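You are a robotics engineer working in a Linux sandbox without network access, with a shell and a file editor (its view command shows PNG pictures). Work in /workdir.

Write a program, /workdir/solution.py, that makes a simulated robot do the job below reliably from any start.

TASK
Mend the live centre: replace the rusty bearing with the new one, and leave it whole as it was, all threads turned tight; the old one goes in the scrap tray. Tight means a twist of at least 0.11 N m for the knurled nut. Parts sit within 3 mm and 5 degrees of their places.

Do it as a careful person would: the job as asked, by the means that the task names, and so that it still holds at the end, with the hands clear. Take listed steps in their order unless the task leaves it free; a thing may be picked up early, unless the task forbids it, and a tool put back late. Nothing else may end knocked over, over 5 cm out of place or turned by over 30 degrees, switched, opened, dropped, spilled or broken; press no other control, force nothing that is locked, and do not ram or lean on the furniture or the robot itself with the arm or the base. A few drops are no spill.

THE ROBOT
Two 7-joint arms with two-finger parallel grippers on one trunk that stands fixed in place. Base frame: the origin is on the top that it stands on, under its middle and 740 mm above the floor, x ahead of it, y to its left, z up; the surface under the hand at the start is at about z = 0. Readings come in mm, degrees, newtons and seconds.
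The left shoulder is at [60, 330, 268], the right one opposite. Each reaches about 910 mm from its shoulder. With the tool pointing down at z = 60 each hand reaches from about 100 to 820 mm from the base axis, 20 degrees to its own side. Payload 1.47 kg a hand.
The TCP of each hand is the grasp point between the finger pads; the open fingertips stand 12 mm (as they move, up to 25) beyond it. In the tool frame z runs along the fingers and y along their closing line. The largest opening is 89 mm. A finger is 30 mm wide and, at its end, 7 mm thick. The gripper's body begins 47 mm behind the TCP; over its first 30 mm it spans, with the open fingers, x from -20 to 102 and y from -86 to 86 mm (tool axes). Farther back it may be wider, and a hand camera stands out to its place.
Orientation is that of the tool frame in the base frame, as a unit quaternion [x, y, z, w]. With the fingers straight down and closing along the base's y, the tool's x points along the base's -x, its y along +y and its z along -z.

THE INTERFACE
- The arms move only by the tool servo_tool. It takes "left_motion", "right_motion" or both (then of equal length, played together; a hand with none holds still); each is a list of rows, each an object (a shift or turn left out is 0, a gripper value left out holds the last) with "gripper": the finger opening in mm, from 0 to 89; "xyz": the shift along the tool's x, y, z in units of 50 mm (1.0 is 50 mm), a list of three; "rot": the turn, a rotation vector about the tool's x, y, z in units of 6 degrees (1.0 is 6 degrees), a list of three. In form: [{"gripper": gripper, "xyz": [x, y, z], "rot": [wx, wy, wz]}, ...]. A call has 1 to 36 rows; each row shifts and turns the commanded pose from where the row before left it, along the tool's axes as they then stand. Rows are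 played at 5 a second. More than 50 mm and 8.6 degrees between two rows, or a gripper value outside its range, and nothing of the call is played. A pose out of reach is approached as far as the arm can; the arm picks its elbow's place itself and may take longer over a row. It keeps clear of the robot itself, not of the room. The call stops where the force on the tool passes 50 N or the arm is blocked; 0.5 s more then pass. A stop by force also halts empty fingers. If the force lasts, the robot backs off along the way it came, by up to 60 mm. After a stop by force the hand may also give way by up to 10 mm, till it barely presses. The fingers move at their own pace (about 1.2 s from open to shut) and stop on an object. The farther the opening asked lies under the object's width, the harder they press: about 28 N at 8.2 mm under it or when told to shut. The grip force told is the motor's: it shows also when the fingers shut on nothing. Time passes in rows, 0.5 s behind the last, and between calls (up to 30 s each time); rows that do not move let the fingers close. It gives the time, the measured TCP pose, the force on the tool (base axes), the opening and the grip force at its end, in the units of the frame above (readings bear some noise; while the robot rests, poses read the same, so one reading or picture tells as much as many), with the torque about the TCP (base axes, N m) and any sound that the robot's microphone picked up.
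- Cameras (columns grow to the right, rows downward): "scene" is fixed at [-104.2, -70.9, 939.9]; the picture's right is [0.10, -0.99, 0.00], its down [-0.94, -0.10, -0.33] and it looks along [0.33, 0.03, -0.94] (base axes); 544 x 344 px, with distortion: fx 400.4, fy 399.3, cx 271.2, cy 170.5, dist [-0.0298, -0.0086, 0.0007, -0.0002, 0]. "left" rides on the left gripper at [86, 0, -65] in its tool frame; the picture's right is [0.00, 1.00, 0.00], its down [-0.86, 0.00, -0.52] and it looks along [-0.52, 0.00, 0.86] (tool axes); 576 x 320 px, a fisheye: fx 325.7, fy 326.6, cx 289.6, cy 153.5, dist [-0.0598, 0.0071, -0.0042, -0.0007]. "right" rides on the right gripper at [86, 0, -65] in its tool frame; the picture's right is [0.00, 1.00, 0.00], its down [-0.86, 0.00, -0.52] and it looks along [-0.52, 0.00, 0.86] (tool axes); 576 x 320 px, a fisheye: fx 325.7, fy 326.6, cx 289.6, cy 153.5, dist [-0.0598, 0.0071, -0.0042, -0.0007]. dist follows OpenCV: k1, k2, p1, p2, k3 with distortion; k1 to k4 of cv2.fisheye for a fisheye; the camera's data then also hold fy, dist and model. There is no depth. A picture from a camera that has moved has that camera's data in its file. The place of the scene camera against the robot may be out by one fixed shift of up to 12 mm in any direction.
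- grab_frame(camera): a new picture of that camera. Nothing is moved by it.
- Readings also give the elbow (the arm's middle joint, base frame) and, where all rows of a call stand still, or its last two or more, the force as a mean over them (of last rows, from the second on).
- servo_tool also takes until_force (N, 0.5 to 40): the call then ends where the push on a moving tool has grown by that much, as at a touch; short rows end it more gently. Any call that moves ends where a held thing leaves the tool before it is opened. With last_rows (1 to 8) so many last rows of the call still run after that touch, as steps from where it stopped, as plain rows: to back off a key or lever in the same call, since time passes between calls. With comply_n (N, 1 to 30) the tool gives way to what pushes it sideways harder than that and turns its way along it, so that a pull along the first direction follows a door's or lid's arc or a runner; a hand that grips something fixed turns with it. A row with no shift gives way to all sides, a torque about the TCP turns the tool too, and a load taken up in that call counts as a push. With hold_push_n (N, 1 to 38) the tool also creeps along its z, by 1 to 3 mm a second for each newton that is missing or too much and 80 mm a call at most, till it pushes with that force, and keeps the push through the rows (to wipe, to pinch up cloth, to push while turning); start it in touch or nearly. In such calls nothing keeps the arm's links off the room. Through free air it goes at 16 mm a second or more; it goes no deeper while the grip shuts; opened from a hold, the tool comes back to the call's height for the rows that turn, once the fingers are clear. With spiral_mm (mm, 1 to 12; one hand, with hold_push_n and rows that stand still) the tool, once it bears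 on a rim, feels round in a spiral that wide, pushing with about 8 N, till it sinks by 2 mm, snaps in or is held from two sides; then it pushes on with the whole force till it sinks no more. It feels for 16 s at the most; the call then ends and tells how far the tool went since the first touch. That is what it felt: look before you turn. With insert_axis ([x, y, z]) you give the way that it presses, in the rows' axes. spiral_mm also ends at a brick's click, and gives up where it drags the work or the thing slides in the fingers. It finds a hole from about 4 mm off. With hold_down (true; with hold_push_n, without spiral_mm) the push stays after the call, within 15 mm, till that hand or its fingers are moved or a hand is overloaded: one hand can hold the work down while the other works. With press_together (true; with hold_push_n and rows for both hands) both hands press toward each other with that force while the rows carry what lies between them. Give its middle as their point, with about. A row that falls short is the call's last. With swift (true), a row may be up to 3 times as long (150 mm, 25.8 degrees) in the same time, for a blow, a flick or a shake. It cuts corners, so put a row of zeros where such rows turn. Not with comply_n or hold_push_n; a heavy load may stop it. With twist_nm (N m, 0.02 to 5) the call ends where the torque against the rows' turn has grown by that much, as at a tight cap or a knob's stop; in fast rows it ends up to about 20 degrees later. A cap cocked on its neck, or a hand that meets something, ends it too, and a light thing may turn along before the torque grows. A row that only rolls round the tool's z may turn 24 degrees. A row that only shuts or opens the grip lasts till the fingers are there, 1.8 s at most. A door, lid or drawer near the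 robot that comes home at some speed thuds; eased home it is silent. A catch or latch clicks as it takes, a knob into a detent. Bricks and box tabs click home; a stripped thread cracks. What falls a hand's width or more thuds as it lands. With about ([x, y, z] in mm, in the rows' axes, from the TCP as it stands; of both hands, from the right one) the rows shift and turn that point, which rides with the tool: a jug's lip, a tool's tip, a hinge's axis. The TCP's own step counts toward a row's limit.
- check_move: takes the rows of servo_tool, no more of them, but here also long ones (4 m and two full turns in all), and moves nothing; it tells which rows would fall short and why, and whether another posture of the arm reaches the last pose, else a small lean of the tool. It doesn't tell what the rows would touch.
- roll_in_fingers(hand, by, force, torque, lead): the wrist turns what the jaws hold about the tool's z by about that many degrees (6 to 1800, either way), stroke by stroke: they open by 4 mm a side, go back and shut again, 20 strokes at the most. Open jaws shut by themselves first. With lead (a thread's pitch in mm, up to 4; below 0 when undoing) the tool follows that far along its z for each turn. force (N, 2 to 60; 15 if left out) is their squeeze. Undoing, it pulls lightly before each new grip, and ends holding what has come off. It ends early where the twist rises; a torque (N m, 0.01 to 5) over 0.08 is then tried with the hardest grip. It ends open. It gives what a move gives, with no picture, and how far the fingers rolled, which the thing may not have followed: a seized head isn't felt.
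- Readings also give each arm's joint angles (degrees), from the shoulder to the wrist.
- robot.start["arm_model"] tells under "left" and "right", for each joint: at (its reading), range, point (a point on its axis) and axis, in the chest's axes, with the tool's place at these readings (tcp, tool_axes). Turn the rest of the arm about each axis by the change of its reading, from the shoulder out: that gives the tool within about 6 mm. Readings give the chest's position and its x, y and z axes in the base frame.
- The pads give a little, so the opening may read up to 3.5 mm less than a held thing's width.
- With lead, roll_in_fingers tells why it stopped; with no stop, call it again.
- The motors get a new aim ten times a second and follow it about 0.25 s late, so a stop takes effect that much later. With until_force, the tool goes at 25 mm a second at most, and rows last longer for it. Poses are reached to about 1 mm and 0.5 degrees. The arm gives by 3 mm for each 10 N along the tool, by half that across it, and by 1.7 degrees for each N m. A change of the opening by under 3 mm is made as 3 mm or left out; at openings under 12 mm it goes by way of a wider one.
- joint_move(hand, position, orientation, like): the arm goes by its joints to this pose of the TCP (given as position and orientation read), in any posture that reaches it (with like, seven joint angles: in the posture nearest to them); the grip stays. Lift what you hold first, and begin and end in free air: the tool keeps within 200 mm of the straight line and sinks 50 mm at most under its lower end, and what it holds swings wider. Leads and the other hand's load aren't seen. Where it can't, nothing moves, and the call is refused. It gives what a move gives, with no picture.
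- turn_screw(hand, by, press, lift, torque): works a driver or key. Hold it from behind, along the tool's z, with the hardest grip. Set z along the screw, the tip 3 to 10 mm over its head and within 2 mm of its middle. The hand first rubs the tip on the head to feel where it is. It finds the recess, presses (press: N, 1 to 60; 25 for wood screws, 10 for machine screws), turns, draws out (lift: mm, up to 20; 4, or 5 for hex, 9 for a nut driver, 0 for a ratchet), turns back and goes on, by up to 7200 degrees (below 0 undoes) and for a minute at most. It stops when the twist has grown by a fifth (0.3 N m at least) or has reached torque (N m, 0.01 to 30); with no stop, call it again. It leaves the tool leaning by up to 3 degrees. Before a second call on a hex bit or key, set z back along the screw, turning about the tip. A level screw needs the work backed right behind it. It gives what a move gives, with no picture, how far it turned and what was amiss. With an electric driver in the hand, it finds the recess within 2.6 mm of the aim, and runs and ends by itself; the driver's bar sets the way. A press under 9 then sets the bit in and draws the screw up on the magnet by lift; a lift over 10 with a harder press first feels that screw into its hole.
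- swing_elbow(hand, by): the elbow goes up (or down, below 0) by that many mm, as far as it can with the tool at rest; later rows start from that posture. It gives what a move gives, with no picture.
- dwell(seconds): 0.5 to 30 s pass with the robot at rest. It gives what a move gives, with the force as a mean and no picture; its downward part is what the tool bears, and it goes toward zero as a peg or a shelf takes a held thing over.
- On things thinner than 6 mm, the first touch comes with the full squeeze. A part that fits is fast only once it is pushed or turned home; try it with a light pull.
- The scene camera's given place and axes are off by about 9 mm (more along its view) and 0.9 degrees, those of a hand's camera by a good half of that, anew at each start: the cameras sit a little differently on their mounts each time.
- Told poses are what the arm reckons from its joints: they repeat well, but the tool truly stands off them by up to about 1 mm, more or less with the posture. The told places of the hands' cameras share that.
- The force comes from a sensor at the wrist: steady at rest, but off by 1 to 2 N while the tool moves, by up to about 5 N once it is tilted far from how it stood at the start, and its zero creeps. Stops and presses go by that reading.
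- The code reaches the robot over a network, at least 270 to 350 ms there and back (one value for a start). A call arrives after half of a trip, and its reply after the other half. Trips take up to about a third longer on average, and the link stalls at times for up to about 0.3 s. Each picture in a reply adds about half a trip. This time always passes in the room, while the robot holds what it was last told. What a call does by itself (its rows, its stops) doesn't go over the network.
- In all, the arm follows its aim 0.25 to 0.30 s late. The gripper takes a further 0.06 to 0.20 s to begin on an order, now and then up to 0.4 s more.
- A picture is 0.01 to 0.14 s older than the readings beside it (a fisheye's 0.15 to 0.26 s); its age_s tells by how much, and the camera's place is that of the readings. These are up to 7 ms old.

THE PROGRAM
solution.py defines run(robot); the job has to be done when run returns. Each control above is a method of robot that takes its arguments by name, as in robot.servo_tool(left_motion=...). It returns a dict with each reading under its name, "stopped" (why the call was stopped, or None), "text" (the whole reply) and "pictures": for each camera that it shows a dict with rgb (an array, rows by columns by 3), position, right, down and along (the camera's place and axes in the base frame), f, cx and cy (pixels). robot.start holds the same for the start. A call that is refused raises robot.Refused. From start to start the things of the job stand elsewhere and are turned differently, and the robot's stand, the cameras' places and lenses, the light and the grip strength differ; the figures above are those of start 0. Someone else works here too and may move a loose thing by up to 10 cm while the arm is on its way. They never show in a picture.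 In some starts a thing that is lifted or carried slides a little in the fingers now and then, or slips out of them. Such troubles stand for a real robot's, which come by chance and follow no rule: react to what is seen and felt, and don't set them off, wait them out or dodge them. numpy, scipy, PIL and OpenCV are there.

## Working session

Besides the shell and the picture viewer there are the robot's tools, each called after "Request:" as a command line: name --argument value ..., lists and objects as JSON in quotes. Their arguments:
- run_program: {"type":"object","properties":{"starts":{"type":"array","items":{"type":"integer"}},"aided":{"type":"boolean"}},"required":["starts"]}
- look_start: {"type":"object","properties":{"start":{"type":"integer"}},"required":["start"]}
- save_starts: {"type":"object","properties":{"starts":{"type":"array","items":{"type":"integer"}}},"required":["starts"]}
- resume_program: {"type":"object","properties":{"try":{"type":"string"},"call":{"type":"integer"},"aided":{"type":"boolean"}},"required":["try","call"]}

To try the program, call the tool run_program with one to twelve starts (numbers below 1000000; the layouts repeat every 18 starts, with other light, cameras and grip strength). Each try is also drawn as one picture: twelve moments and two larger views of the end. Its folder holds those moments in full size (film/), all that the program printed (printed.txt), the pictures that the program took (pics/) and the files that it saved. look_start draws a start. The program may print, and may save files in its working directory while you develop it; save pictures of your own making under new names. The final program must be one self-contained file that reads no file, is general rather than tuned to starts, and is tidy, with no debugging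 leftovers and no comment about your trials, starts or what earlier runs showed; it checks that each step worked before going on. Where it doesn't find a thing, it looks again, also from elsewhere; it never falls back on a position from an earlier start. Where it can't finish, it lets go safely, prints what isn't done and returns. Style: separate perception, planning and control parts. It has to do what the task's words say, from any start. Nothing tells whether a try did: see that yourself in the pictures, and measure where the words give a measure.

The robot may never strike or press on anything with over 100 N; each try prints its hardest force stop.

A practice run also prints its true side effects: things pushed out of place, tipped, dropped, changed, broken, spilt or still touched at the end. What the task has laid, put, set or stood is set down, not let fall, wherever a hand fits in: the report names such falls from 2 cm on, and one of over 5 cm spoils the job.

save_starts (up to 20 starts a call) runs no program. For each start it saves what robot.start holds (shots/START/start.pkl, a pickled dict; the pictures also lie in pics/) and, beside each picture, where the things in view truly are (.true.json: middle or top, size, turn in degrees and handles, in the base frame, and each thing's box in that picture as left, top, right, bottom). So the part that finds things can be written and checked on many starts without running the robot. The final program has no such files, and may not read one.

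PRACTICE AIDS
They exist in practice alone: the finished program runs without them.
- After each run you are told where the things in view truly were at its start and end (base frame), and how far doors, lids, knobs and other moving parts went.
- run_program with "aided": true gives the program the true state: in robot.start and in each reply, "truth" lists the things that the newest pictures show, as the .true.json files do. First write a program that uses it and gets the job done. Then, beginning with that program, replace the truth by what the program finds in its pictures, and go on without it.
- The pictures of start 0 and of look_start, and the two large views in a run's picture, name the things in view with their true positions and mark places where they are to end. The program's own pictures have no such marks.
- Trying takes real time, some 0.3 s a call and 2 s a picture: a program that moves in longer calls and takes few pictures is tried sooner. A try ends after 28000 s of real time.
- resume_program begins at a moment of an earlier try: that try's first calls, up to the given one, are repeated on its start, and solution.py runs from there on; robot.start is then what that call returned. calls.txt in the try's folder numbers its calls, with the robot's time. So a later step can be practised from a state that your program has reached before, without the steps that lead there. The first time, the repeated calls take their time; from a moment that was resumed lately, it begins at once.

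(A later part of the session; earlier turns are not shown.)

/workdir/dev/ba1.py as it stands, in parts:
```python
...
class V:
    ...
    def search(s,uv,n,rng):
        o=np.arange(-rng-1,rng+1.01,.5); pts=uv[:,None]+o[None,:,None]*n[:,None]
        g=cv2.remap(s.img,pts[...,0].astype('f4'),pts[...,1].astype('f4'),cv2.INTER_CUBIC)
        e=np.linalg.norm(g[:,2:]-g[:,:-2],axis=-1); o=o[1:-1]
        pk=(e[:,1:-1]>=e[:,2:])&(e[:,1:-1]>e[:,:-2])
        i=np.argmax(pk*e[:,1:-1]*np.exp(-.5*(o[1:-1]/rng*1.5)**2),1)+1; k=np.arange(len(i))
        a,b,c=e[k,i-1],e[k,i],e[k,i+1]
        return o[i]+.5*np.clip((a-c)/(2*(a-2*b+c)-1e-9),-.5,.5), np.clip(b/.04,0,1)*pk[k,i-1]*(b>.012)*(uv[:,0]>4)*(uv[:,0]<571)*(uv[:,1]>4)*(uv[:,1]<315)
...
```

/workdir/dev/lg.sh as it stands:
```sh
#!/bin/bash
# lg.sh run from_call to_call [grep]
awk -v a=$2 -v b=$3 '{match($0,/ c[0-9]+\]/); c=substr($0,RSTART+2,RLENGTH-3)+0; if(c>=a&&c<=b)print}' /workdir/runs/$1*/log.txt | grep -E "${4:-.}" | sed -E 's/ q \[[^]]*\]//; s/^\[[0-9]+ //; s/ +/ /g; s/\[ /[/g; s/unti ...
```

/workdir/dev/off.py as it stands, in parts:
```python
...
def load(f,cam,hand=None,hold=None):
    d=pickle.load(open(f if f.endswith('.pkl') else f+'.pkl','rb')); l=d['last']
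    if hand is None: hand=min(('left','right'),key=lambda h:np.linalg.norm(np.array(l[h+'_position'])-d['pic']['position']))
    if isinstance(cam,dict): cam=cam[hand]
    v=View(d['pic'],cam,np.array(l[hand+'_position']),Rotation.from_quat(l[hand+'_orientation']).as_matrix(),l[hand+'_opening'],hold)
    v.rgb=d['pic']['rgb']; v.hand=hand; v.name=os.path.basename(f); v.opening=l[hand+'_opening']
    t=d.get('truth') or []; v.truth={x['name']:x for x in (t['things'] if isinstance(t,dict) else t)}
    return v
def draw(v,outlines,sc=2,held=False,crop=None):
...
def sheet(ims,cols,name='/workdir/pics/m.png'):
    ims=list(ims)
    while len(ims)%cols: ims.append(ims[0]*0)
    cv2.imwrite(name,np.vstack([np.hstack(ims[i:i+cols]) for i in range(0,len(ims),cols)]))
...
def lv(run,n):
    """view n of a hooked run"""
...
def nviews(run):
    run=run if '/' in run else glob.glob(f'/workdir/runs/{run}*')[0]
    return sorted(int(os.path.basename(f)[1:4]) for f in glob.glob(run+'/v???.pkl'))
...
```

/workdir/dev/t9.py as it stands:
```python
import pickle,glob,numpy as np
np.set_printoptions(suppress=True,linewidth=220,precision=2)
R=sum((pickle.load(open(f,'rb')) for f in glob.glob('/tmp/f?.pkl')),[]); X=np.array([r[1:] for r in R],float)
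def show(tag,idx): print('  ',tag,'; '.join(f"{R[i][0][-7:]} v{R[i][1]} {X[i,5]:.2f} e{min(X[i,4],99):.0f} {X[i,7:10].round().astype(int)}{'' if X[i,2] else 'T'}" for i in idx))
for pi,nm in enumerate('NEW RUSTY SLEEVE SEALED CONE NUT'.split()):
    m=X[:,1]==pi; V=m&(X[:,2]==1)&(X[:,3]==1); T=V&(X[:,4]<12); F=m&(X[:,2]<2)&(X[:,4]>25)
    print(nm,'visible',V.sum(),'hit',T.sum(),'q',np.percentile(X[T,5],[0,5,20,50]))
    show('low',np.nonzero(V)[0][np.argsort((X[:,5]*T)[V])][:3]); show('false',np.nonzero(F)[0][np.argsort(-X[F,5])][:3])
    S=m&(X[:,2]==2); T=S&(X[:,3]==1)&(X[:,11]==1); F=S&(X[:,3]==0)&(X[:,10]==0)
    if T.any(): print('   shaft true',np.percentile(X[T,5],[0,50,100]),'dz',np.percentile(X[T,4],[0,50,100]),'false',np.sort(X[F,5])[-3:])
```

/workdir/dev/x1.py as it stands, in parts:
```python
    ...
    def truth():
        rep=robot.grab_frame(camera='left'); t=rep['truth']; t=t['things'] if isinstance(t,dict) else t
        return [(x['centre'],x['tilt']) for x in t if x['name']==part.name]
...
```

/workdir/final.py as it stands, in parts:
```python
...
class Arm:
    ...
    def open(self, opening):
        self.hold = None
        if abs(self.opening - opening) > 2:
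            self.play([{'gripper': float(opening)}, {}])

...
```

Request:
run_program --starts '[14,19,21,22,24,25,30,35]' --aided true

```text
start 14: the program ran to its end; ended at 2523 s after 783 calls; force stops 0; side effects: none; picture: runs/022_start14/film.png
truly, at the start (base frame, mm): new bearing middle [104.0, 162.0, 6.0], turned 29.0 degrees; steel cone middle [225.0, 90.0, 74.0], turned -90.0 degrees; knurled nut middle [225.0, 90.0, 107.0], turned -90.0 degrees; centre scrap top [154.0, -60.0, 4.0], turned -121.0 degrees; tool box lid middle [619.0, 560.0, 167.0], turned to -0.0 degrees (shut 0.0, open 105.0); leaflet middle [582.0, 104.0, 133.0], turned -78.0 degrees; tool box middle [620.0, 560.0, 62.0], turned -88.0 degrees
truly, at the end (base frame, mm): new bearing middle [104.0, 162.0, 6.0], turned 29.0 degrees; steel cone middle [225.0, 90.0, 74.0], turned -90.0 degrees; knurled nut middle [468.0, 125.0, 13.0], turned -78.0 degrees; centre scrap top [154.0, -60.0, 4.0], turned -121.0 degrees; tool box lid middle [619.0, 560.0, 167.0], turned to -0.0 degrees (shut 0.0, open 105.0); tool box middle [620.0, 560.0, 62.0], turned -88.0 degrees
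truly, parts that move: tool box lid turns from 0 (shut) to 105 (open) degrees: -0 at the start, -0 to -0 on the way, -0 at the end
[299 c111] DROP knurled nut at 10 mm leaving
[299 c111] Trying to take off the knurled nut: dropped on purpose.
[617 c208]   found nothing true [468.0, 125.0, 13.0] 27 d245
[617 c208] Trying to take off the knurled nut: the knurled nut is nowhere to be seen.
[923 c304]   found nothing true [468.0, 125.0, 13.0] 27 d245
[923 c304] Trying to take off the knurled nut: the knurled nut is nowhere to be seen.
[1220 c394]   found nothing true [468.0, 125.0, 13.0] 27 d245
[1220 c394] Trying to take off the knurled nut: the knurled nut is nowhere to be seen.
[1547 c493]   found nothing true [468.0, 125.0, 13.0] 27 d245
[1547 c493] Trying to take off the knurled nut: the knurled nut is nowhere to be seen.
[1854 c586]   found nothing true [468.0, 125.0, 13.0] 27 d245
[1854 c586] Trying to take off the knurled nut: the knurled nut is nowhere to be seen.
[2179 c685]   found nothing true [468.0, 125.0, 13.0] 27 d245
[2179 c685] Trying to take off the knurled nut: the knurled nut is nowhere to be seen.
[2516 c781]   found nothing true [468.0, 125.0, 13.0] 27 d245
[2516 c781] Trying to take off the knurled nut: the knurled nut is nowhere to be seen.
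[2516 c781] Stopped: could not take off the knurled nut. Not done: take off the knurled nut; take off the steel cone; take off the sealed bearing; take off the brass sleeve; lay the rusty bearing in the scrap tray; fit the new bearing; fit the brass sleeve; fit the sealed bearing; fit the steel cone; screw the knurled nut tight; see that the rusty bearing lies in the tray.

start 19: the program ran to its end; ended at 1776 s after 785 calls; force stops 0; side effects: none; picture: runs/022_start19/film.png
truly, at the start (base frame, mm): new bearing middle [309.0, -140.0, 6.0], turned -7.0 degrees; steel cone middle [175.0, -110.0, 74.0], turned -90.0 degrees; knurled nut middle [175.0, -110.0, 107.0], turned -90.0 degrees; centre scrap top [260.0, -341.0, 4.0], turned -116.0 degrees; leaflet middle [508.0, -102.0, 133.0], turned -105.0 degrees; scrap tray middle [260.0, -341.0, 14.0], turned -116.0 degrees; bearing box middle [530.0, -440.0, 11.0], turned -104.0 degrees
truly, at the end (base frame, mm): new bearing middle [309.0, -140.0, 6.0], turned -7.0 degrees; brass sleeve middle [175.0, -110.0, 69.0], turned -90.0 degrees; sealed bearing middle [175.0, -110.0, 82.0], turned -93.0 degrees; steel cone middle [211.0, 34.0, 24.0], turned -74.0 degrees; knurled nut middle [256.0, -117.0, 8.0], turned 36.0 degrees; rusty bearing middle [175.0, -110.0, 56.0], turned -90.0 degrees; centre scrap top [260.0, -341.0, 4.0], turned -116.0 degrees; tool box lid middle [569.0, 360.0, 167.0], turned to -0.0 degrees (shut 0.0, open 105.0); tool box middle [570.0, 360.0, 62.0], turned -88.0 degrees; bearing box middle [530.0, -440.0, 11.0], turned -104.0 degrees; scrap tray middle [260.0, -341.0, 14.0], turned -116.0 degrees; leaflet middle [508.0, -102.0, 133.0], turned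 -105.0 degrees
truly, parts that move: tool box lid turns from 0 (shut) to 105 (open) degrees: -0 at the start, -0 to -0 on the way, -0 at the end
[292 c103] DROP knurled nut at 12 mm leaving
[292 c103] Trying to take off the knurled nut: dropped on purpose.
[306 c111]   found P[ 255.9 -116.9    8. ]t0@-157 true [256.0, -117.0, 8.0] 180 d81
[366 c139] DROP sealed bearing at 12 mm leaving
[366 c139] Trying to take off the sealed bearing: dropped on purpose.
[557 c227]   found nothing true [175.0, -110.0, 82.0] 0 d0
[557 c227] Trying to take off the sealed bearing: the sealed bearing is nowhere to be seen.
[787 c330]   found nothing true [175.0, -110.0, 82.0] 0 d0
[787 c330] Trying to take off the sealed bearing: the sealed bearing is nowhere to be seen.
[955 c408]   found nothing true [175.0, -110.0, 82.0] 0 d0
[955 c408] Trying to take off the sealed bearing: the sealed bearing is nowhere to be seen.
[1191 c513]   found nothing true [175.0, -110.0, 82.0] 0 d0
[1191 c513] Trying to take off the sealed bearing: the sealed bearing is nowhere to be seen.
[1379 c600]   found nothing true [175.0, -110.0, 82.0] 0 d0
[1379 c600] Trying to take off the sealed bearing: the sealed bearing is nowhere to be seen.
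[1608 c704]   found nothing true [175.0, -110.0, 82.0] 0 d0
[1608 c704] Trying to take off the sealed bearing: the sealed bearing is nowhere to be seen.
[1775 c785]   found nothing true [175.0, -110.0, 82.0] 0 d0
[1775 c785] Trying to take off the sealed bearing: the sealed bearing is nowhere to be seen.
[1775 c785] Stopped: could not take off the sealed bearing. Not done: take off the sealed bearing; take off the brass sleeve; lay the rusty bearing in the scrap tray; fit the new bearing; fit the brass sleeve; fit the sealed bearing; fit the steel cone; screw the knurled nut tight; see that the rusty bearing lies in the tray.

start 21: the program ran to its end; ended at 492 s after 179 calls; force stops 0; side effects: centre nut is still touched; picture: runs/022_start21/film.png
truly, at the start (base frame, mm): new bearing middle [230.0, 3.0, 6.0], turned -69.0 degrees; steel cone middle [225.0, 140.0, 74.0], turned -90.0 degrees; knurled nut middle [225.0, 140.0, 107.0], turned -90.0 degrees; centre scrap top [115.0, -139.0, 4.0], turned -68.0 degrees; leaflet middle [536.0, 105.0, 133.0], turned -72.0 degrees; bearing box middle [580.0, -190.0, 11.0], turned -104.0 degrees; tool box lid middle [619.0, 610.0, 167.0], turned to -0.0 degrees (shut 0.0, open 105.0)
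truly, at the end (base frame, mm): new bearing middle [230.0, 3.0, 6.0], turned -69.0 degrees; steel cone middle [225.0, 140.0, 74.0], turned -90.0 degrees; knurled nut middle [321.0, -135.0, 86.0], turned 166.0 degrees; centre scrap top [115.0, -139.0, 4.0], turned -68.0 degrees; scrap tray middle [115.0, -139.0, 14.0], turned -68.0 degrees; bearing box middle [580.0, -190.0, 11.0], turned -104.0 degrees; leaflet middle [536.0, 105.0, 133.0], turned -72.0 degrees; turned collar middle [590.0, -700.0, 28.0], turned 90.0 degrees
truly, parts that move: tool box lid turns from 0 (shut) to 105 (open) degrees: -0 at the start, -0 to -0 on the way, -0 at the end
[302 c112] DROP knurled nut at 11 mm leaving
[302 c112] Trying to take off the knurled nut: dropped on purpose.
[410 c147]   found P[  4.7 518.6  11.7]t92@67 true [5.0, 519.0, 14.0] 90 d438
[453 c161] Trying to take off the knurled nut: the left hand did not get where it was sent.
[458 c163] Trying to take off the knurled nut: the left hand did not get where it was sent.
[462 c165] Trying to take off the knurled nut: the left hand did not get where it was sent.
[466 c167] Trying to take off the knurled nut: the left hand did not get where it was sent.
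[470 c169] Trying to take off the knurled nut: the left hand did not get where it was sent.
[475 c171] Trying to take off the knurled nut: the left hand did not get where it was sent.
[479 c173] Trying to take off the knurled nut: the left hand did not get where it was sent.
[479 c173] Stopped: could not take off the knurled nut. Not done: take off the knurled nut; take off the steel cone; take off the sealed bearing; take off the brass sleeve; lay the rusty bearing in the scrap tray; fit the new bearing; fit the brass sleeve; fit the sealed bearing; fit the steel cone; screw the knurled nut tight; see that the rusty bearing lies in the tray.

start 22: the program ran to its end; ended at 1417 s after 582 calls; force stops 0; side effects: none; picture: runs/022_start22/film.png
truly, at the start (base frame, mm): new bearing middle [379.0, 67.0, 6.0], turned -155.0 degrees; steel cone middle [225.0, 140.0, 74.0], turned -90.0 degrees; knurled nut middle [225.0, 140.0, 107.0], turned -90.0 degrees; centre scrap top [165.0, -41.0, 4.0], turned -85.0 degrees; leaflet middle [577.0, 88.0, 133.0], turned -100.0 degrees; tool box lid middle [619.0, 610.0, 167.0], turned to -0.0 degrees (shut 0.0, open 105.0); bearing box middle [580.0, -190.0, 11.0], turned -104.0 degrees; tool box middle [620.0, 610.0, 62.0], turned -88.0 degrees; scrap tray middle [165.0, -41.0, 14.0], turned -85.0 degrees
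truly, at the end (base frame, mm): new bearing middle [225.0, 140.0, 56.0], turned -124.0 degrees; steel cone middle [225.0, 140.0, 74.0], turned -91.0 degrees; knurled nut middle [346.0, 141.0, 8.0], turned -102.0 degrees; rusty bearing middle [164.0, -44.0, 10.0], turned 112.0 degrees; centre scrap top [165.0, -41.0, 4.0], turned -85.0 degrees; tool box lid middle [619.0, 610.0, 167.0], turned to -0.0 degrees (shut 0.0, open 105.0); leaflet middle [577.0, 88.0, 133.0], turned -100.0 degrees; scrap tray middle [165.0, -41.0, 14.0], turned -85.0 degrees; tool box middle [620.0, 610.0, 62.0], turned -88.0 degrees
truly, parts that move: tool box lid turns from 0 (shut) to 105 (open) degrees: -0 at the start, -0 to -0 on the way, -0 at the end
[298 c103] DROP knurled nut at 10 mm leaving
[298 c103] Trying to take off the knurled nut: dropped on purpose.
[322 c111]   found P[462.5 172.6   8. ]t0@15 true [461.0, 173.0, 8.0] 180 d238
[385 c140] DROP sealed bearing at 13 mm leaving
[385 c140] Trying to take off the sealed bearing: dropped on purpose.
[404 c151]   found P[319.  315.4   5.5]t0@82 true [318.0, 316.0, 6.0] 180 d199
[470 c181] DROP rusty bearing at 16 mm leaving
[470 c181] Trying to lay the rusty bearing in the scrap tray: dropped on purpose.
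[491 c192]   found P[218.7  53.1   6.3]t1@68 true [218.0, 53.0, 6.0] 180 d87
[812 c336] Trying to screw the knurled nut tight: the fingers shut to 13 mm, not on the knurled nut.
[920 c369] Trying to screw the knurled nut tight: the nut does not catch its thread.
[929 c374]   found on shaft true [225.0, 140.0, 107.0] 180 d0
[1130 c438] Trying to screw the knurled nut tight: the knurled nut does not go down the spindle.
[1188 c468] Trying to screw the knurled nut tight: the knurled nut does not go down the spindle.
[1240 c494] Trying to screw the knurled nut tight: the knurled nut does not go down the spindle.
[1296 c522] Trying to screw the knurled nut tight: the knurled nut does not go down the spindle.
[1354 c552] Trying to screw the knurled nut tight: the knurled nut does not go down the spindle.
[1410 c580] Trying to screw the knurled nut tight: the knurled nut does not go down the spindle.
[1410 c580] Stopped: could not screw the knurled nut tight. Not done: screw the knurled nut tight; see that the rusty bearing lies in the tray.

start 24: the program ran to its end; ended at 2792 s after 904 calls; force stops 0; side effects: none; picture: runs/022_start24/film.png
truly, at the start (base frame, mm): new bearing middle [257.0, -306.0, 6.0], turned -106.0 degrees; steel cone middle [225.0, -160.0, 74.0], turned -90.0 degrees; knurled nut middle [225.0, -160.0, 107.0], turned -90.0 degrees; centre scrap top [235.0, -494.0, 4.0], turned -68.0 degrees; leaflet middle [519.0, -186.0, 133.0], turned -109.0 degrees; scrap tray middle [235.0, -494.0, 14.0], turned -68.0 degrees; tool box lid middle [619.0, 310.0, 167.0], turned to -0.0 degrees (shut 0.0, open 105.0)
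truly, at the end (base frame, mm): new bearing middle [257.0, -306.0, 6.0], turned -106.0 degrees; steel cone middle [225.0, -160.0, 74.0], turned -90.0 degrees; knurled nut middle [225.0, -160.0, 116.0], turned -43.0 degrees; centre scrap top [235.0, -494.0, 4.0], turned -68.0 degrees; tool box lid middle [619.0, 310.0, 167.0], turned to -0.0 degrees (shut 0.0, open 105.0); bearing box middle [580.0, -490.0, 11.0], turned -104.0 degrees; tool box middle [620.0, 310.0, 62.0], turned -88.0 degrees
truly, parts that move: tool box lid turns from 0 (shut) to 105 (open) degrees: -0 at the start, -0 to -0 on the way, -0 at the end
[298 c107] DROP knurled nut at 11 mm leaving
[298 c107] Trying to take off the knurled nut: dropped on purpose.
[601 c205]   found nothing true [225.0, -160.0, 116.0] 0 d0
[601 c205] Trying to take off the knurled nut: the knurled nut is nowhere to be seen.
[996 c325]   found nothing true [225.0, -160.0, 116.0] 0 d0
[996 c325] Trying to take off the knurled nut: the knurled nut is nowhere to be seen.
[1327 c430]   found nothing true [225.0, -160.0, 116.0] 0 d0
[1327 c430] Trying to take off the knurled nut: the knurled nut is nowhere to be seen.
[1712 c557]   found nothing true [225.0, -160.0, 116.0] 0 d0
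[1712 c557] Trying to take off the knurled nut: the knurled nut is nowhere to be seen.
[2061 c676]   found nothing true [225.0, -160.0, 116.0] 0 d0
[2061 c676] Trying to take off the knurled nut: the knurled nut is nowhere to be seen.
[2470 c807]   found nothing true [225.0, -160.0, 116.0] 0 d0
[2470 c807] Trying to take off the knurled nut: the knurled nut is nowhere to be seen.
[2772 c902]   found nothing true [225.0, -160.0, 116.0] 0 d0
[2772 c902] Trying to take off the knurled nut: the knurled nut is nowhere to be seen.
[2772 c902] Stopped: could not take off the knurled nut. Not done: take off the knurled nut; take off the steel cone; take off the sealed bearing; take off the brass sleeve; lay the rusty bearing in the scrap tray; fit the new bearing; fit the brass sleeve; fit the sealed bearing; fit the steel cone; screw the knurled nut tight; see that the rusty bearing lies in the tray.

start 25: the program ran to its end; ended at 2086 s after 972 calls; force stops 1, the hardest at 52 N; side effects: none; picture: runs/022_start25/film.png
truly, at the start (base frame, mm): new bearing middle [133.0, 89.0, 6.0], turned 27.0 degrees; steel cone middle [175.0, 190.0, 74.0], turned -90.0 degrees; knurled nut middle [175.0, 190.0, 107.0], turned -90.0 degrees; centre scrap top [143.0, -121.0, 4.0], turned -62.0 degrees; tool box lid middle [569.0, 660.0, 167.0], turned to -0.0 degrees (shut 0.0, open 105.0); tool box middle [570.0, 660.0, 62.0], turned -88.0 degrees; leaflet middle [527.0, 205.0, 133.0], turned -72.0 degrees; scrap tray middle [143.0, -121.0, 14.0], turned -62.0 degrees
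truly, at the end (base frame, mm): new bearing middle [133.0, 89.0, 6.0], turned 27.0 degrees; brass sleeve middle [175.0, 190.0, 69.0], turned -90.0 degrees; sealed bearing middle [176.0, 191.0, 100.0], turned -83.0 degrees; steel cone middle [235.0, 46.0, 24.0], turned -98.0 degrees; knurled nut middle [313.0, 157.0, 8.0], turned -23.0 degrees; rusty bearing middle [175.0, 190.0, 56.0], turned -90.0 degrees; centre scrap top [143.0, -121.0, 4.0], turned -62.0 degrees; leaflet middle [527.0, 205.0, 133.0], turned -72.0 degrees; tool box lid middle [569.0, 660.0, 167.0], turned to -0.0 degrees (shut 0.0, open 105.0); turned collar middle [540.0, -650.0, 28.0], turned 90.0 degrees
truly, parts that move: tool box lid turns from 0 (shut) to 105 (open) degrees: -0 at the start, -0 to -0 on the way, -0 at the end
[336 c132] DROP knurled nut at 10 mm leaving
[336 c132] Trying to take off the knurled nut: dropped on purpose.
[349 c140]   found P[312.1 157.4   8. ]t0@-111 true [313.0, 157.0, 8.0] 0 d143
[410 c169] DROP sealed bearing at 11 mm leaving
[410 c169] Trying to take off the sealed bearing: dropped on purpose.
[646 c285]   found nothing true [176.0, 191.0, 100.0] 15 d2
[646 c285] Trying to take off the sealed bearing: the sealed bearing is nowhere to be seen.
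[890 c399]   found nothing true [176.0, 191.0, 100.0] 15 d2
[890 c399] Trying to take off the sealed bearing: the sealed bearing is nowhere to be seen.
[1149 c521]   found nothing true [176.0, 191.0, 100.0] 15 d2
[1149 c521] Trying to take off the sealed bearing: the sealed bearing is nowhere to be seen.
[1385 c632]   found nothing true [176.0, 191.0, 100.0] 15 d2
[1385 c632] Trying to take off the sealed bearing: the sealed bearing is nowhere to be seen.
[1641 c755]   found nothing true [176.0, 191.0, 100.0] 15 d2
[1641 c755] Trying to take off the sealed bearing: the sealed bearing is nowhere to be seen.
[1883 c872]   found nothing true [176.0, 191.0, 100.0] 15 d2
[1883 c872] Trying to take off the sealed bearing: the sealed bearing is nowhere to be seen.
[2085 c972]   found nothing true [176.0, 191.0, 100.0] 15 d2
[2085 c972] Trying to take off the sealed bearing: the sealed bearing is nowhere to be seen.
[2085 c972] Stopped: could not take off the sealed bearing. Not done: take off the sealed bearing; take off the brass sleeve; lay the rusty bearing in the scrap tray; fit the new bearing; fit the brass sleeve; fit the sealed bearing; fit the steel cone; screw the knurled nut tight; see that the rusty bearing lies in the tray.

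start 30: the program ran to its end; ended at 2932 s after 984 calls; force stops 0; side effects: none; picture: runs/022_start30/film.png
truly, at the start (base frame, mm): new bearing middle [122.0, 116.0, 6.0], turned 164.0 degrees; steel cone middle [225.0, 40.0, 74.0], turned -90.0 degrees; knurled nut middle [225.0, 40.0, 107.0], turned -90.0 degrees; centre scrap top [155.0, -110.0, 4.0], turned -86.0 degrees; leaflet middle [565.0, 31.0, 133.0], turned -86.0 degrees; scrap tray middle [155.0, -110.0, 14.0], turned -86.0 degrees
truly, at the end (base frame, mm): new bearing middle [122.0, 116.0, 6.0], turned 164.0 degrees; steel cone middle [225.0, 40.0, 74.0], turned -90.0 degrees; knurled nut middle [225.0, 40.0, 116.0], turned -47.0 degrees; centre scrap top [155.0, -110.0, 4.0], turned -86.0 degrees; tool box lid middle [625.0, 519.0, 167.0], turned to -0.0 degrees (shut 0.0, open 105.0); tool box middle [626.0, 519.0, 62.0], turned -87.0 degrees; scrap tray middle [155.0, -110.0, 14.0], turned -86.0 degrees
truly, parts that move: tool box lid turns from 0 (shut) to 105 (open) degrees: -0 at the start, -0 to -0 on the way, -0 at the end
[296 c104] DROP knurled nut at 10 mm leaving
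[296 c104] Trying to take off the knurled nut: dropped on purpose.
[667 c225]   found nothing true [225.0, 40.0, 116.0] 0 d0
[667 c225] Trying to take off the knurled nut: the knurled nut is nowhere to be seen.
[1035 c343]   found nothing true [225.0, 40.0, 116.0] 0 d0
[1035 c343] Trying to take off the knurled nut: the knurled nut is nowhere to be seen.
[1447 c479]   found nothing true [225.0, 40.0, 116.0] 0 d0
[1447 c479] Trying to take off the knurled nut: the knurled nut is nowhere to be seen.
[1803 c603]   found nothing true [225.0, 40.0, 116.0] 0 d0
[1803 c603] Trying to take off the knurled nut: the knurled nut is nowhere to be seen.
[2173 c730]   found nothing true [225.0, 40.0, 116.0] 0 d0
[2173 c730] Trying to take off the knurled nut: the knurled nut is nowhere to be seen.
[2532 c845]   found nothing true [225.0, 40.0, 116.0] 0 d0
[2532 c845] Trying to take off the knurled nut: the knurled nut is nowhere to be seen.
[2925 c982]   found nothing true [225.0, 40.0, 116.0] 0 d0
[2925 c982] Trying to take off the knurled nut: the knurled nut is nowhere to be seen.
[2925 c982] Stopped: could not take off the knurled nut. Not done: take off the knurled nut; take off the steel cone; take off the sealed bearing; take off the brass sleeve; lay the rusty bearing in the scrap tray; fit the new bearing; fit the brass sleeve; fit the sealed bearing; fit the steel cone; screw the knurled nut tight; see that the rusty bearing lies in the tray.

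start 35: the program ran to its end; ended at 1556 s after 730 calls; force stops 0; side effects: none; picture: runs/022_start35/film.png
truly, at the start (base frame, mm): new bearing middle [295.0, 31.0, 6.0], turned 75.0 degrees; steel cone middle [175.0, -10.0, 74.0], turned -90.0 degrees; knurled nut middle [175.0, -10.0, 107.0], turned -90.0 degrees; centre scrap top [51.0, -179.0, 4.0], turned -128.0 degrees; leaflet middle [516.0, -63.0, 133.0], turned -105.0 degrees; bearing box middle [530.0, -340.0, 11.0], turned -104.0 degrees
truly, at the end (base frame, mm): new bearing middle [295.0, 31.0, 6.0], turned 75.0 degrees; brass sleeve middle [296.0, -45.0, 7.0], turned -74.0 degrees; sealed bearing middle [379.0, -116.0, 6.0], turned -108.0 degrees; steel cone middle [236.0, -155.0, 24.0], turned -89.0 degrees; knurled nut middle [142.0, -96.0, 8.0], turned 35.0 degrees; rusty bearing middle [175.0, -10.0, 56.0], turned -91.0 degrees; centre scrap top [50.0, -180.0, 4.0], turned -129.0 degrees; tool box lid middle [569.0, 460.0, 167.0], turned to -0.0 degrees (shut 0.0, open 105.0); tool box middle [570.0, 460.0, 62.0], turned -88.0 degrees; bearing box middle [530.0, -340.0, 11.0], turned -104.0 degrees
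truly, parts that move: tool box lid turns from 0 (shut) to 105 (open) degrees: -0 at the start, -0 to -0 on the way, -0 at the end
[298 c109] DROP knurled nut at 11 mm leaving
[298 c109] Trying to take off the knurled nut: dropped on purpose.
[312 c117]   found P[141.  -95.8   8. ]t0@77 true [142.0, -96.0, 8.0] 180 d92
[375 c147] DROP sealed bearing at 20 mm leaving
[375 c147] Trying to take off the sealed bearing: dropped on purpose.
[401 c161]   found P[ 378.2 -116.1    5.3]t0@-179 true [379.0, -116.0, 6.0] 180 d230
[464 c190] DROP rusty bearing at 16 mm leaving
[464 c190] Trying to lay the rusty bearing in the scrap tray: dropped on purpose.
[622 c268]   found nothing true [175.0, -10.0, 56.0] 0 d0
[622 c268] Trying to lay the rusty bearing in the scrap tray: the rusty bearing is nowhere to be seen.
[783 c348]   found nothing true [175.0, -10.0, 56.0] 0 d0
[783 c348] Trying to lay the rusty bearing in the scrap tray: the rusty bearing is nowhere to be seen.
[935 c423]   found nothing true [175.0, -10.0, 56.0] 0 d0
[935 c423] Trying to lay the rusty bearing in the scrap tray: the rusty bearing is nowhere to be seen.
[1096 c503]   found nothing true [175.0, -10.0, 56.0] 0 d0
[1096 c503] Trying to lay the rusty bearing in the scrap tray: the rusty bearing is nowhere to be seen.
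[1248 c578]   found nothing true [175.0, -10.0, 56.0] 0 d0
[1248 c578] Trying to lay the rusty bearing in the scrap tray: the rusty bearing is nowhere to be seen.
[1403 c655]   found nothing true [175.0, -10.0, 56.0] 0 d0
[1403 c655] Trying to lay the rusty bearing in the scrap tray: the rusty bearing is nowhere to be seen.
[1555 c730]   found nothing true [175.0, -10.0, 56.0] 0 d0
[1555 c730] Trying to lay the rusty bearing in the scrap tray: the rusty bearing is nowhere to be seen.
[1555 c730] Stopped: could not lay the rusty bearing in the scrap tray. Not done: lay the rusty bearing in the scrap tray; fit the new bearing; fit the brass sleeve; fit the sealed bearing; fit the steel cone; screw the knurled nut tight; see that the rusty bearing lies in the tray.
```

```bash
cd /workdir; cat /tmp/o1 /tmp/o2; ls /tmp/f?.pkl; python3 dev/t9.py
```

```text
/tmp/f1.pkl
/tmp/f2.pkl
NEW visible 126 hit 119 q [0.67 0.87 0.94 1.  ]
   low start10 v13 0.40 e99 [ 384 -452    6]; start10 v14 0.31 e99 [ 187 -217   16]; start11 v1 1.00 e18 [294 252   6]
   false start10 v57 0.77 e99 [ 209 -130    6]; start13 v46 0.74 e99 [ 98 157  12]T; start10 v28 0.74 e99 [ 212 -125   13]T
   shaft true [0.77 0.82 0.87] dz [0.02 1.43 1.64] false [0.66 0.67 0.72]
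RUSTY visible 25 hit 25 q [0.77 0.85 0.9  0.96]
   low start11 v65 0.77 e7 [200  89   6]; start11 v63 0.84 e7 [201  92   6]; start11 v59 0.87 e8 [198  90   6]
   false start10 v31 0.17 e44 [ 236 -229   26]T; start10 v27 0.15 e65 [ 180 -237   16]; _start9 v37 0.12 e99 [ 240 -162   20]T
   shaft true [0.84 0.88 0.9 ] dz [-0.19  0.67  1.78] false [0. 0. 0.]
SLEEVE visible 25 hit 25 q [0.56 0.74 0.92 0.99]
   low start11 v59 0.56 e5 [422 -34   7]; start10 v44 0.73 e2 [ 284 -140    7]; start11 v60 0.77 e7 [425 -39   7]
   false _start9 v2 0.34 e99 [743 -77  14]T; start13 v6 0.33 e99 [645 262   7]; _start9 v50 0.27 e99 [ 743 -186   12]T
   shaft true [0.73 0.83 0.9 ] dz [-0.84  0.1   1.9 ] false [0. 0. 0.]
SEALED visible 24 hit 24 q [0.91 0.95 1.   1.  ]
   low start11 v59 0.91 e1 [258 183   5]; start11 v63 0.94 e1 [258 184   5]; start10 v38 0.97 e3 [260 -53   6]
   false start10 v9 0.43 e99 [ 749 -903   17]T; start11 v64 0.41 e99 [557 -63  18]T; start11 v84 0.40 e87 [129 255  17]T
   shaft true [0.91 0.93 0.94] dz [-0.71 -0.22  1.11] false [0. 0. 0.]
CONE visible 11 hit 11 q [1. 1. 1. 1.]
   low start13 v25 1.00 e1 [ -4 172  24]; start13 v58 1.00 e1 [ -3 172  24]; _start8 v45 1.00 e1 [246 146  23]
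   false start11 v4 0.97 e99 [289 266  29]T; start13 v4 0.94 e99 [242 209  29]T; start13 v10 0.89 e99 [261 182  32]T
   shaft true [0.82 0.88 0.95] dz [0.79 1.45 1.96] false [0.48 0.51 0.57]
NUT visible 31 hit 31 q [0.84 0.86 0.89 0.97]
   low _start8 v47 0.84 e2 [ 185 -143    8]; start11 v42 0.86 e3 [ 88 159   8]; _start8 v49 0.87 e1 [ 186 -143    8]
   false start11 v86 0.98 e99 [222 142  15]T; start11 v17 0.97 e99 [220 138  15]T; _start9 v17 0.91 e99 [281 -99  13]T
   shaft true [0.7  0.85 0.89] dz [-0.33 -0.07  2.1 ] false [0.3  0.31 0.33]
```

```bash
cd /workdir && cat > /tmp/c.py <<'EOF'
exec(open('/workdir/dev/off.py').read())
ims=[]
def best(run,name,tilt):
    b=None
    for n in nviews(run)[10:]:
        d=pickle.load(open(glob.glob(f'/workdir/runs/{run}*')[0]+f'/v{n:03d}.pkl','rb')); t=d['truth']; t={x['name']:x for x in (t['things'] if isinstance(t,dict) else t)}.get(name)
        if t and abs(t['tilt']-tilt)<5 and t['centre'][2]<30:
            r=np.linalg.norm(np.array(t['centre'])-d['pic']['position'])
            if b is None or r<b[0]: b=(r,n,t['centre'])
    v=lv(run,b[1]); v.name=f'{name[:6]} t{tilt} {run[-2:]} v{b[1]}'; return draw(v,[],sc=2,crop=(b[2],150))
for run,name,tilt in (('021_start4','knurled nut',0),('022_start22','knurled nut',180),('022_start35','knurled nut',180),('022_start21','knurled nut',90),('021_start4','sealed bearing',0),('022_start22','sealed bearing',180),('021_start4','brass sleeve',0),('021_start4','new bearing',0)):
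    ims.append(best(run,name,tilt))
sheet(ims,4)
EOF
python3 /tmp/c.py; dev/lg.sh 022_start22 340 374 | cut -c1-130 | head -40
```

```text
c340] = find_on_shaft v76 knurled nut -> (P[224.1 140.6 107.9]t0@-171 0.64) TRUE[225.0, 140.0, 106.0]t180
c340] = nut_rise -> 0.88
c341] r 2 [225.4 140.3 165. ] h160 l0.2 F [-0.4 0.5 0.3] Tz -0.03 op 42.8 
c343] r 16 [225.7 140. 152.3] h71 l0.1 F [-0.3 0.4 0.2] Tz -0.01 op 42.8 
c344] r 12 {'uf': 6} [225.3 140.2 127.3] h71 l0.2 F [-0.2 0.6 0.3] Tz -0.02 op 42.8 
c345] r 3 [225.2 140.3 127.4] h71 l0.3 F [-0.8 0.8 0.6] Tz -0.02 op 27.2 
c345] > run_down right 0.88
c345] = nut_window -> (-39.37 180.63)
c346] r 16 {'twist_nm': 0.08} [225.3 139.9 127.5] h-39 l-0.0 F [-2.5 -0.7 1. ] Tz -0.01 op 27.2 
c347] r 2 [225.3 139.9 127.5] h-39 l0.1 F [-0.5 0.6 0.2] Tz -0.01 op 36.5 
c348] r 31 [225.1 140. 127.1] h-180 l-0.3 F [-0.5 0.6 0.1] Tz -0.02 op 36.5 
c349] r 3 [225.2 140. 127.2] h-179 l-0.3 F [0. 0.4 0.5] Tz -0.01 op 26.8 
c350] r 30 {'twist_nm': 0.08} [225. 140. 127.6] h-40 l-0.2 F [0. 0.6 0.2] Tz -0.01 op 26.8 
c351] r 6 {'uf': 4.5} [225.2 139.9 130.8] h-40 l-0.2 F [-0.4 0.8 -0.4] Tz -0.01 op 26.8 
c351] = nut_is_caught -> False
c352] r 9 {'uf': 3.0} [225.3 140.4 127.2] h-40 l-0.2 F [-0.1 0.7 0.6] Tz -0.03 op 26.8 STOP6 force on the to 
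c353] r 3 [225.3 140.4 127.1] h-40 l-0.2 F [-0.2 0. 2.7] Tz -0.03 op 26.8 
c354] r 30 [225. 140.1 126.8] h-179 l-0.3 F [-0.3 0.1 3.7] Tz -0.02 op 26.8 
c355] r 30 {'twist_nm': 0.08} [225. 140.4 126.8] h-40 l-0.2 F [-0.9 0.1 3.4] Tz -0.02 op 26.8 
c356] r 6 {'uf': 4.5} [224.8 139.6 129.9] h-40 l-0.2 F [-0.1 0.8 -0.5] Tz -0.02 op 26.8 
c356] = nut_is_caught -> False
c357] r 9 {'uf': 3.0} [224.9 140.3 127.1] h-40 l-0.2 F [-0.1 1.1 -0.1] Tz -0.01 op 26.8 STOP5 force on the to 
c358] r 3 [224.9 140.4 127. ] h-40 l-0.2 F [-0.7 0.6 2.5] Tz -0.01 op 26.8 
c359] r 30 [225. 139.9 127. ] h-180 l-0.0 F [-0.4 -0.2 3.6] Tz -0.01 op 26.8 
c360] r 30 {'twist_nm': 0.08} [224.8 140.1 127. ] h-40 l-0.4 F [-1.1 0.2 3.7] Tz -0.02 op 26.8 
c361] r 6 {'uf': 4.5} [224.7 140.5 130. ] h-39 l-0.3 F [-0.3 0.3 -0.4] Tz -0.02 op 26.8 
c361] = nut_is_caught -> False
c362] r 9 {'uf': 3.0} [224.8 140.4 127.3] h-39 l-0.3 F [-0.1 0.5 0.5] Tz -0.02 op 26.8 STOP6 force on the to 
c363] r 3 [224.8 140.6 127.2] h-39 l0.0 F [-0.6 0.1 2.7] Tz -0.02 op 26.8 
c364] r 30 [224.7 140.1 127.1] h-179 l-0.6 F [0.1 0. 3.5] Tz -0.02 op 26.8 
c365] r 30 {'twist_nm': 0.08} [225.1 140.3 127.1] h-40 l-0.2 F [-0.8 0.4 3. ] Tz -0.02 op 26.8 
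c366] r 6 {'uf': 4.5} [225. 139.8 130.1] h-40 l-0.3 F [-0.4 0.7 -0.5] Tz -0.02 op 26.8 
c366] = nut_is_caught -> False
c367] r 9 {'uf': 3.0} [225.5 140.1 127.2] h-40 l-0.3 F [-0.3 0.6 0.3] Tz -0.02 op 26.8 STOP6 force on the to 
c368] r 3 [225.4 140.4 127.2] h-40 l-0.0 F [-0.4 0.4 2.5] Tz -0.01 op 26.8 
c369] r 2 [225.2 140.4 126.1] h-40 l-0.0 F [-0.2 0.6 0. ] Tz -0.02 op 39.1 
c369] !! Trying to screw the knurled nut tight: the nut does not catch its thread.
c370] r 3 [225.2 140.1 144.4] h-40 l-0.0 F [-0.4 0.5 -0.1] Tz -0.03 op 39.1 
c370] > line_up knurled nut
c370] > find knurled nut
```

View /workdir/pics/m.png

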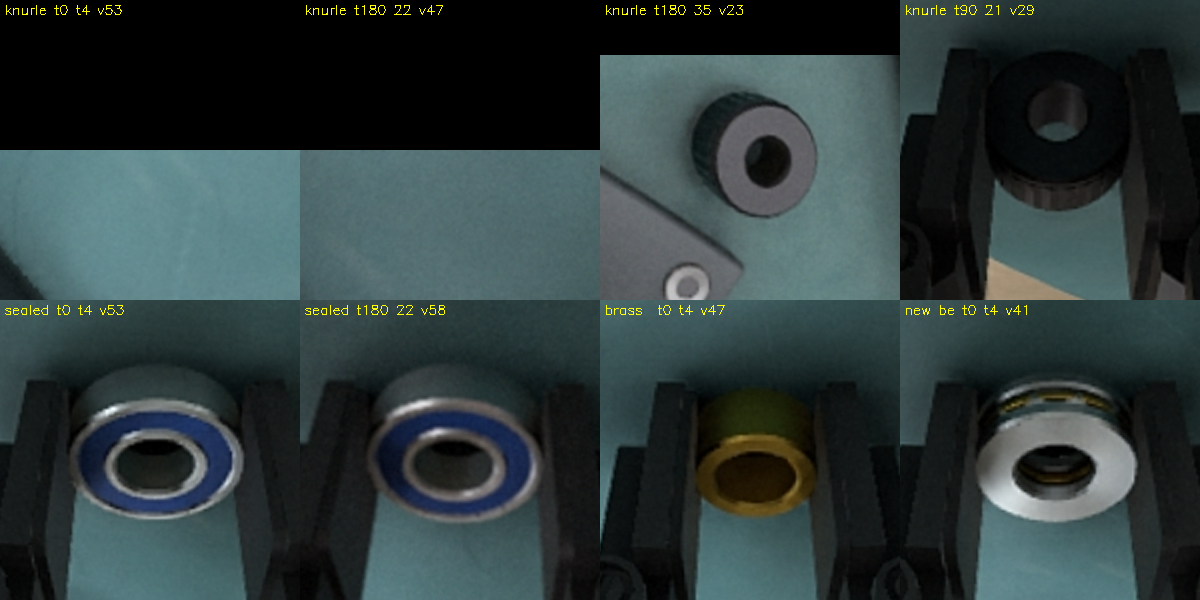

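```bash
cd /workdir && cat > /tmp/c.py <<'EOF'
exec(open('/workdir/dev/off.py').read())
ims=[]
for run in ('021_start4','022_start22'):
    L=[l for l in open(glob.glob(f'/workdir/runs/{run}*')[0]+'/log.txt') if ' = ' in l]
    import re
    k=[i for i,l in enumerate(L) if 'find_lying' in l and 'knurled' in l and ' 8.0]' in l]
    i=[j for j in k if 'learn_hold' in L[j+1]][0]
    for l in (L[k[0]],L[i],L[i+1],L[i+2]):
        n=int(re.search(r' v(\d+)',l).group(1)); v=lv(run,n); t=v.truth['knurled nut']; v.name=f"t{t['tilt']} v{n}"
        v.rgb=(255*(v.rgb/255)**.6).astype(np.uint8)
        ims.append(draw(v,[],sc=3,crop=(t['centre'],150)))
sheet(ims,4)
EOF
python3 /tmp/c.py; dev/lg.sh 022_start22 318 340 | cut -c1-150 | tail -22;  dev/lg.sh 022_start21 147 165 | cut -c1-150 | tail -22; grep -m1 "c161\] .*servo" runs/022_start21/log.txt | cut -c1-400
```

```text
c323] r 3 [349.7 162. 87.4] h150 l0.1 F [-0.2 0.4 -0.6] Tz -0.02 op 26.4 
c324] = find_in_hand v74 -> (H[-0.2 -0. 19.8]u0.1s[0.1 0.2 19.8]u-0.5 0.87) TRUE[349.0, 163.0, 67.0]t180inhand[1.1 0.5 20.4]
c326] r 21 [225.1 140.4 148.2] h71 l0.1 F [0. 0.4 -0.5] Tz -0.02 op 26.4 
c327] = find_in_hand v75 -> (H[-0.2 0. 25. ]u0.1s[0.1 0.7 25. ]u-1.0 0.86) TRUE[226.0, 142.0, 124.0]t180inhand[1.8 0.2 24.2]
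c327] = align_stand v75 -> ([225.8 139.9 -0.2]a90.0 0.87)
c328] r 3 [224.9 140.1 149.9] h71 l0.1 F [0.1 0.4 -0.6] Tz -0.02 op 26.4 
c328] > thread_on right 108.70
c329] r 12 {'uf': 3.0} [224.9 139.8 141.9] h71 l0.0 F [-0.3 0.3 0.2] Tz -0.01 op 26.4 STOP8 force on the to 
c330] r 3 [225. 139.7 141.7] h71 l-0.3 F [-0.2 -0.5 2.3] Tz -0.01 op 26.4 
c330] > run_down right 10.00
c330] = nut_window -> (-39.37 180.63)
c331] r 16 {'twist_nm': 0.08} [224.8 140.2 141.7] h-40 l-0.4 F [-2.4 1.7 1.8] Tz -0.01 op 26.4 
c332] r 2 [225.6 139.9 141.3] h-40 l0.0 F [-0.1 0.7 0.2] Tz -0.01 op 35.5 
c333] r 31 [225.2 140.2 136.6] h-180 l-0.0 F [-0.1 0.6 -0.1] Tz -0.01 op 35.5 
c334] r 3 [225.4 140.7 139.4] h-180 l0.0 F [-0.7 -1.6 6.6] Tz 0.0 op 13.1 
c335] r 2 [225.3 140.6 139.4] h-180 l0.1 F [-0.1 0.5 0.3] Tz -0.02 op 42.8 
c336] r 2 [225.4 140.6 139.4] h-180 l0.1 F [-0.4 0.3 0.2] Tz -0.02 op 38.8 
c336] !! Trying to screw the knurled nut tight: the fingers shut to 13 mm, not on the knurled nut.
c337] r 3 [225.2 140.7 141.5] h-180 l0.1 F [-0.2 0.5 0. ] Tz -0.02 op 38.8 
c339] r 18 [225.4 140.3 165. ] h160 l0.2 F [-0.3 0.3 0.2] Tz -0.02 op 38.8 
c340] = find_on_shaft v76 knurled nut -> (P[224.1 140.6 107.9]t0@-171 0.64) TRUE[225.0, 140.0, 106.0]t180
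c340] = nut_rise -> 0.88
c147] !! found P[4.7 518.6 11.7]t92@67 true [5.0, 519.0, 14.0] 90 d438
c147] > pick knurled nut right
c148] l 2 [28.5 544.4 150.1] h120 l-0.0 F [-0.2 -0.3 0.1] Tz 0.01 op 43.2 
c150] l 17 [7. 524.1 89.3] h67 l-20.0 F [-0.3 -0.2 0.3] Tz 0.0 op 43.2 
c152] l 3 [6.5 522.8 59.3] h67 l-20.0 F [-0.3 -0.3 -0.1] Tz 0.0 op 43.2 
c153] l 15 {'uf': 5} [6.8 522.3 27.4] h67 l-19.9 F [-0.3 -0.2 0.8] Tz 0.0 op 43.2 STOP15 force on the to 
c154] l 3 [7.2 522.8 28.7] h67 l-19.9 F [0.9 -0.7 4.7] Tz 0.02 op 26.5 
c155] = learn_hold v29 -> (H[0.8 -0. 17.6]u72.5s[3.9 1. 17.6]u73.7 0.76) TRUE[5.0, 519.0, 13.0]t90inhand[1.2 -0.5 16.2]
c156] l 18 {'uf': 20} [6.5 522.1 88.8] h67 l-19.9 F [-0.1 -0.4 -0.4] Tz -0.01 op 26.5 
c157] l 3 [6.5 522. 88.8] h67 l-19.9 F [-0.2 -0.3 -0.5] Tz 0.0 op 26.5 
c157] > lay_aside left
c159] l 36 [366. 490.2 308.2] h26 l54.6 F [-0.2 0. -0.6] Tz -0.02 op 26.5 
c160] l 36 [324.3 -108.1 309. ] h-58 l59.8 F [0. -0.2 -0.5] Tz 0.02 op 26.0 
c161] l 16 [311.3 -123.1 91.6] h-60 l59.8 F [-0.1 0.3 -0.6] Tz -0.01 op 26.0 STOP15 arm was blocked ['the left forearm leant on something, up to 82 N'
c161] !! Trying to take off the knurled nut: the left hand did not get where it was sent.
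c161] > lay_aside left
c163] l 16 [311.9 -122.5 93.1] h-60 l60.1 F [-0.1 -0.3 -0.5] Tz 0.04 op 26.0 STOP15 arm was blocked ['the left forearm leant on something, up to 52 N'
c163] !! Trying to take off the knurled nut: the left hand did not get where it was sent.
c163] > lay_aside left
c165] l 16 [312.1 -122.8 94.6] h-61 l60.4 F [-0.3 -0.4 -0.4] Tz 0.05 op 26.0 STOP15 arm was blocked ['the left forearm leant on something, up to 50 N'
c165] !! Trying to take off the knurled nut: the left hand did not get where it was sent.
c165] > lay_aside left
[453 c161]      servo l 16  [ 311.3 -123.1   91.6] h-60 l59.8 F [-0.1  0.3 -0.6] Tz -0.01 op 26.0 q [ 45  32  18 150   6 -61 -11] stopped in row 15 (left hand): the arm was blocked ['the left forearm leant on something, up to 82 N', 'stops so far: 1']Traceback (most recent call last):
  File "/tmp/c.py", line 7, in <module>
    i=[j for j in k if 'learn_hold' in L[j+1]][0]
                                       ~^^^^^
IndexError: list index out of range
```

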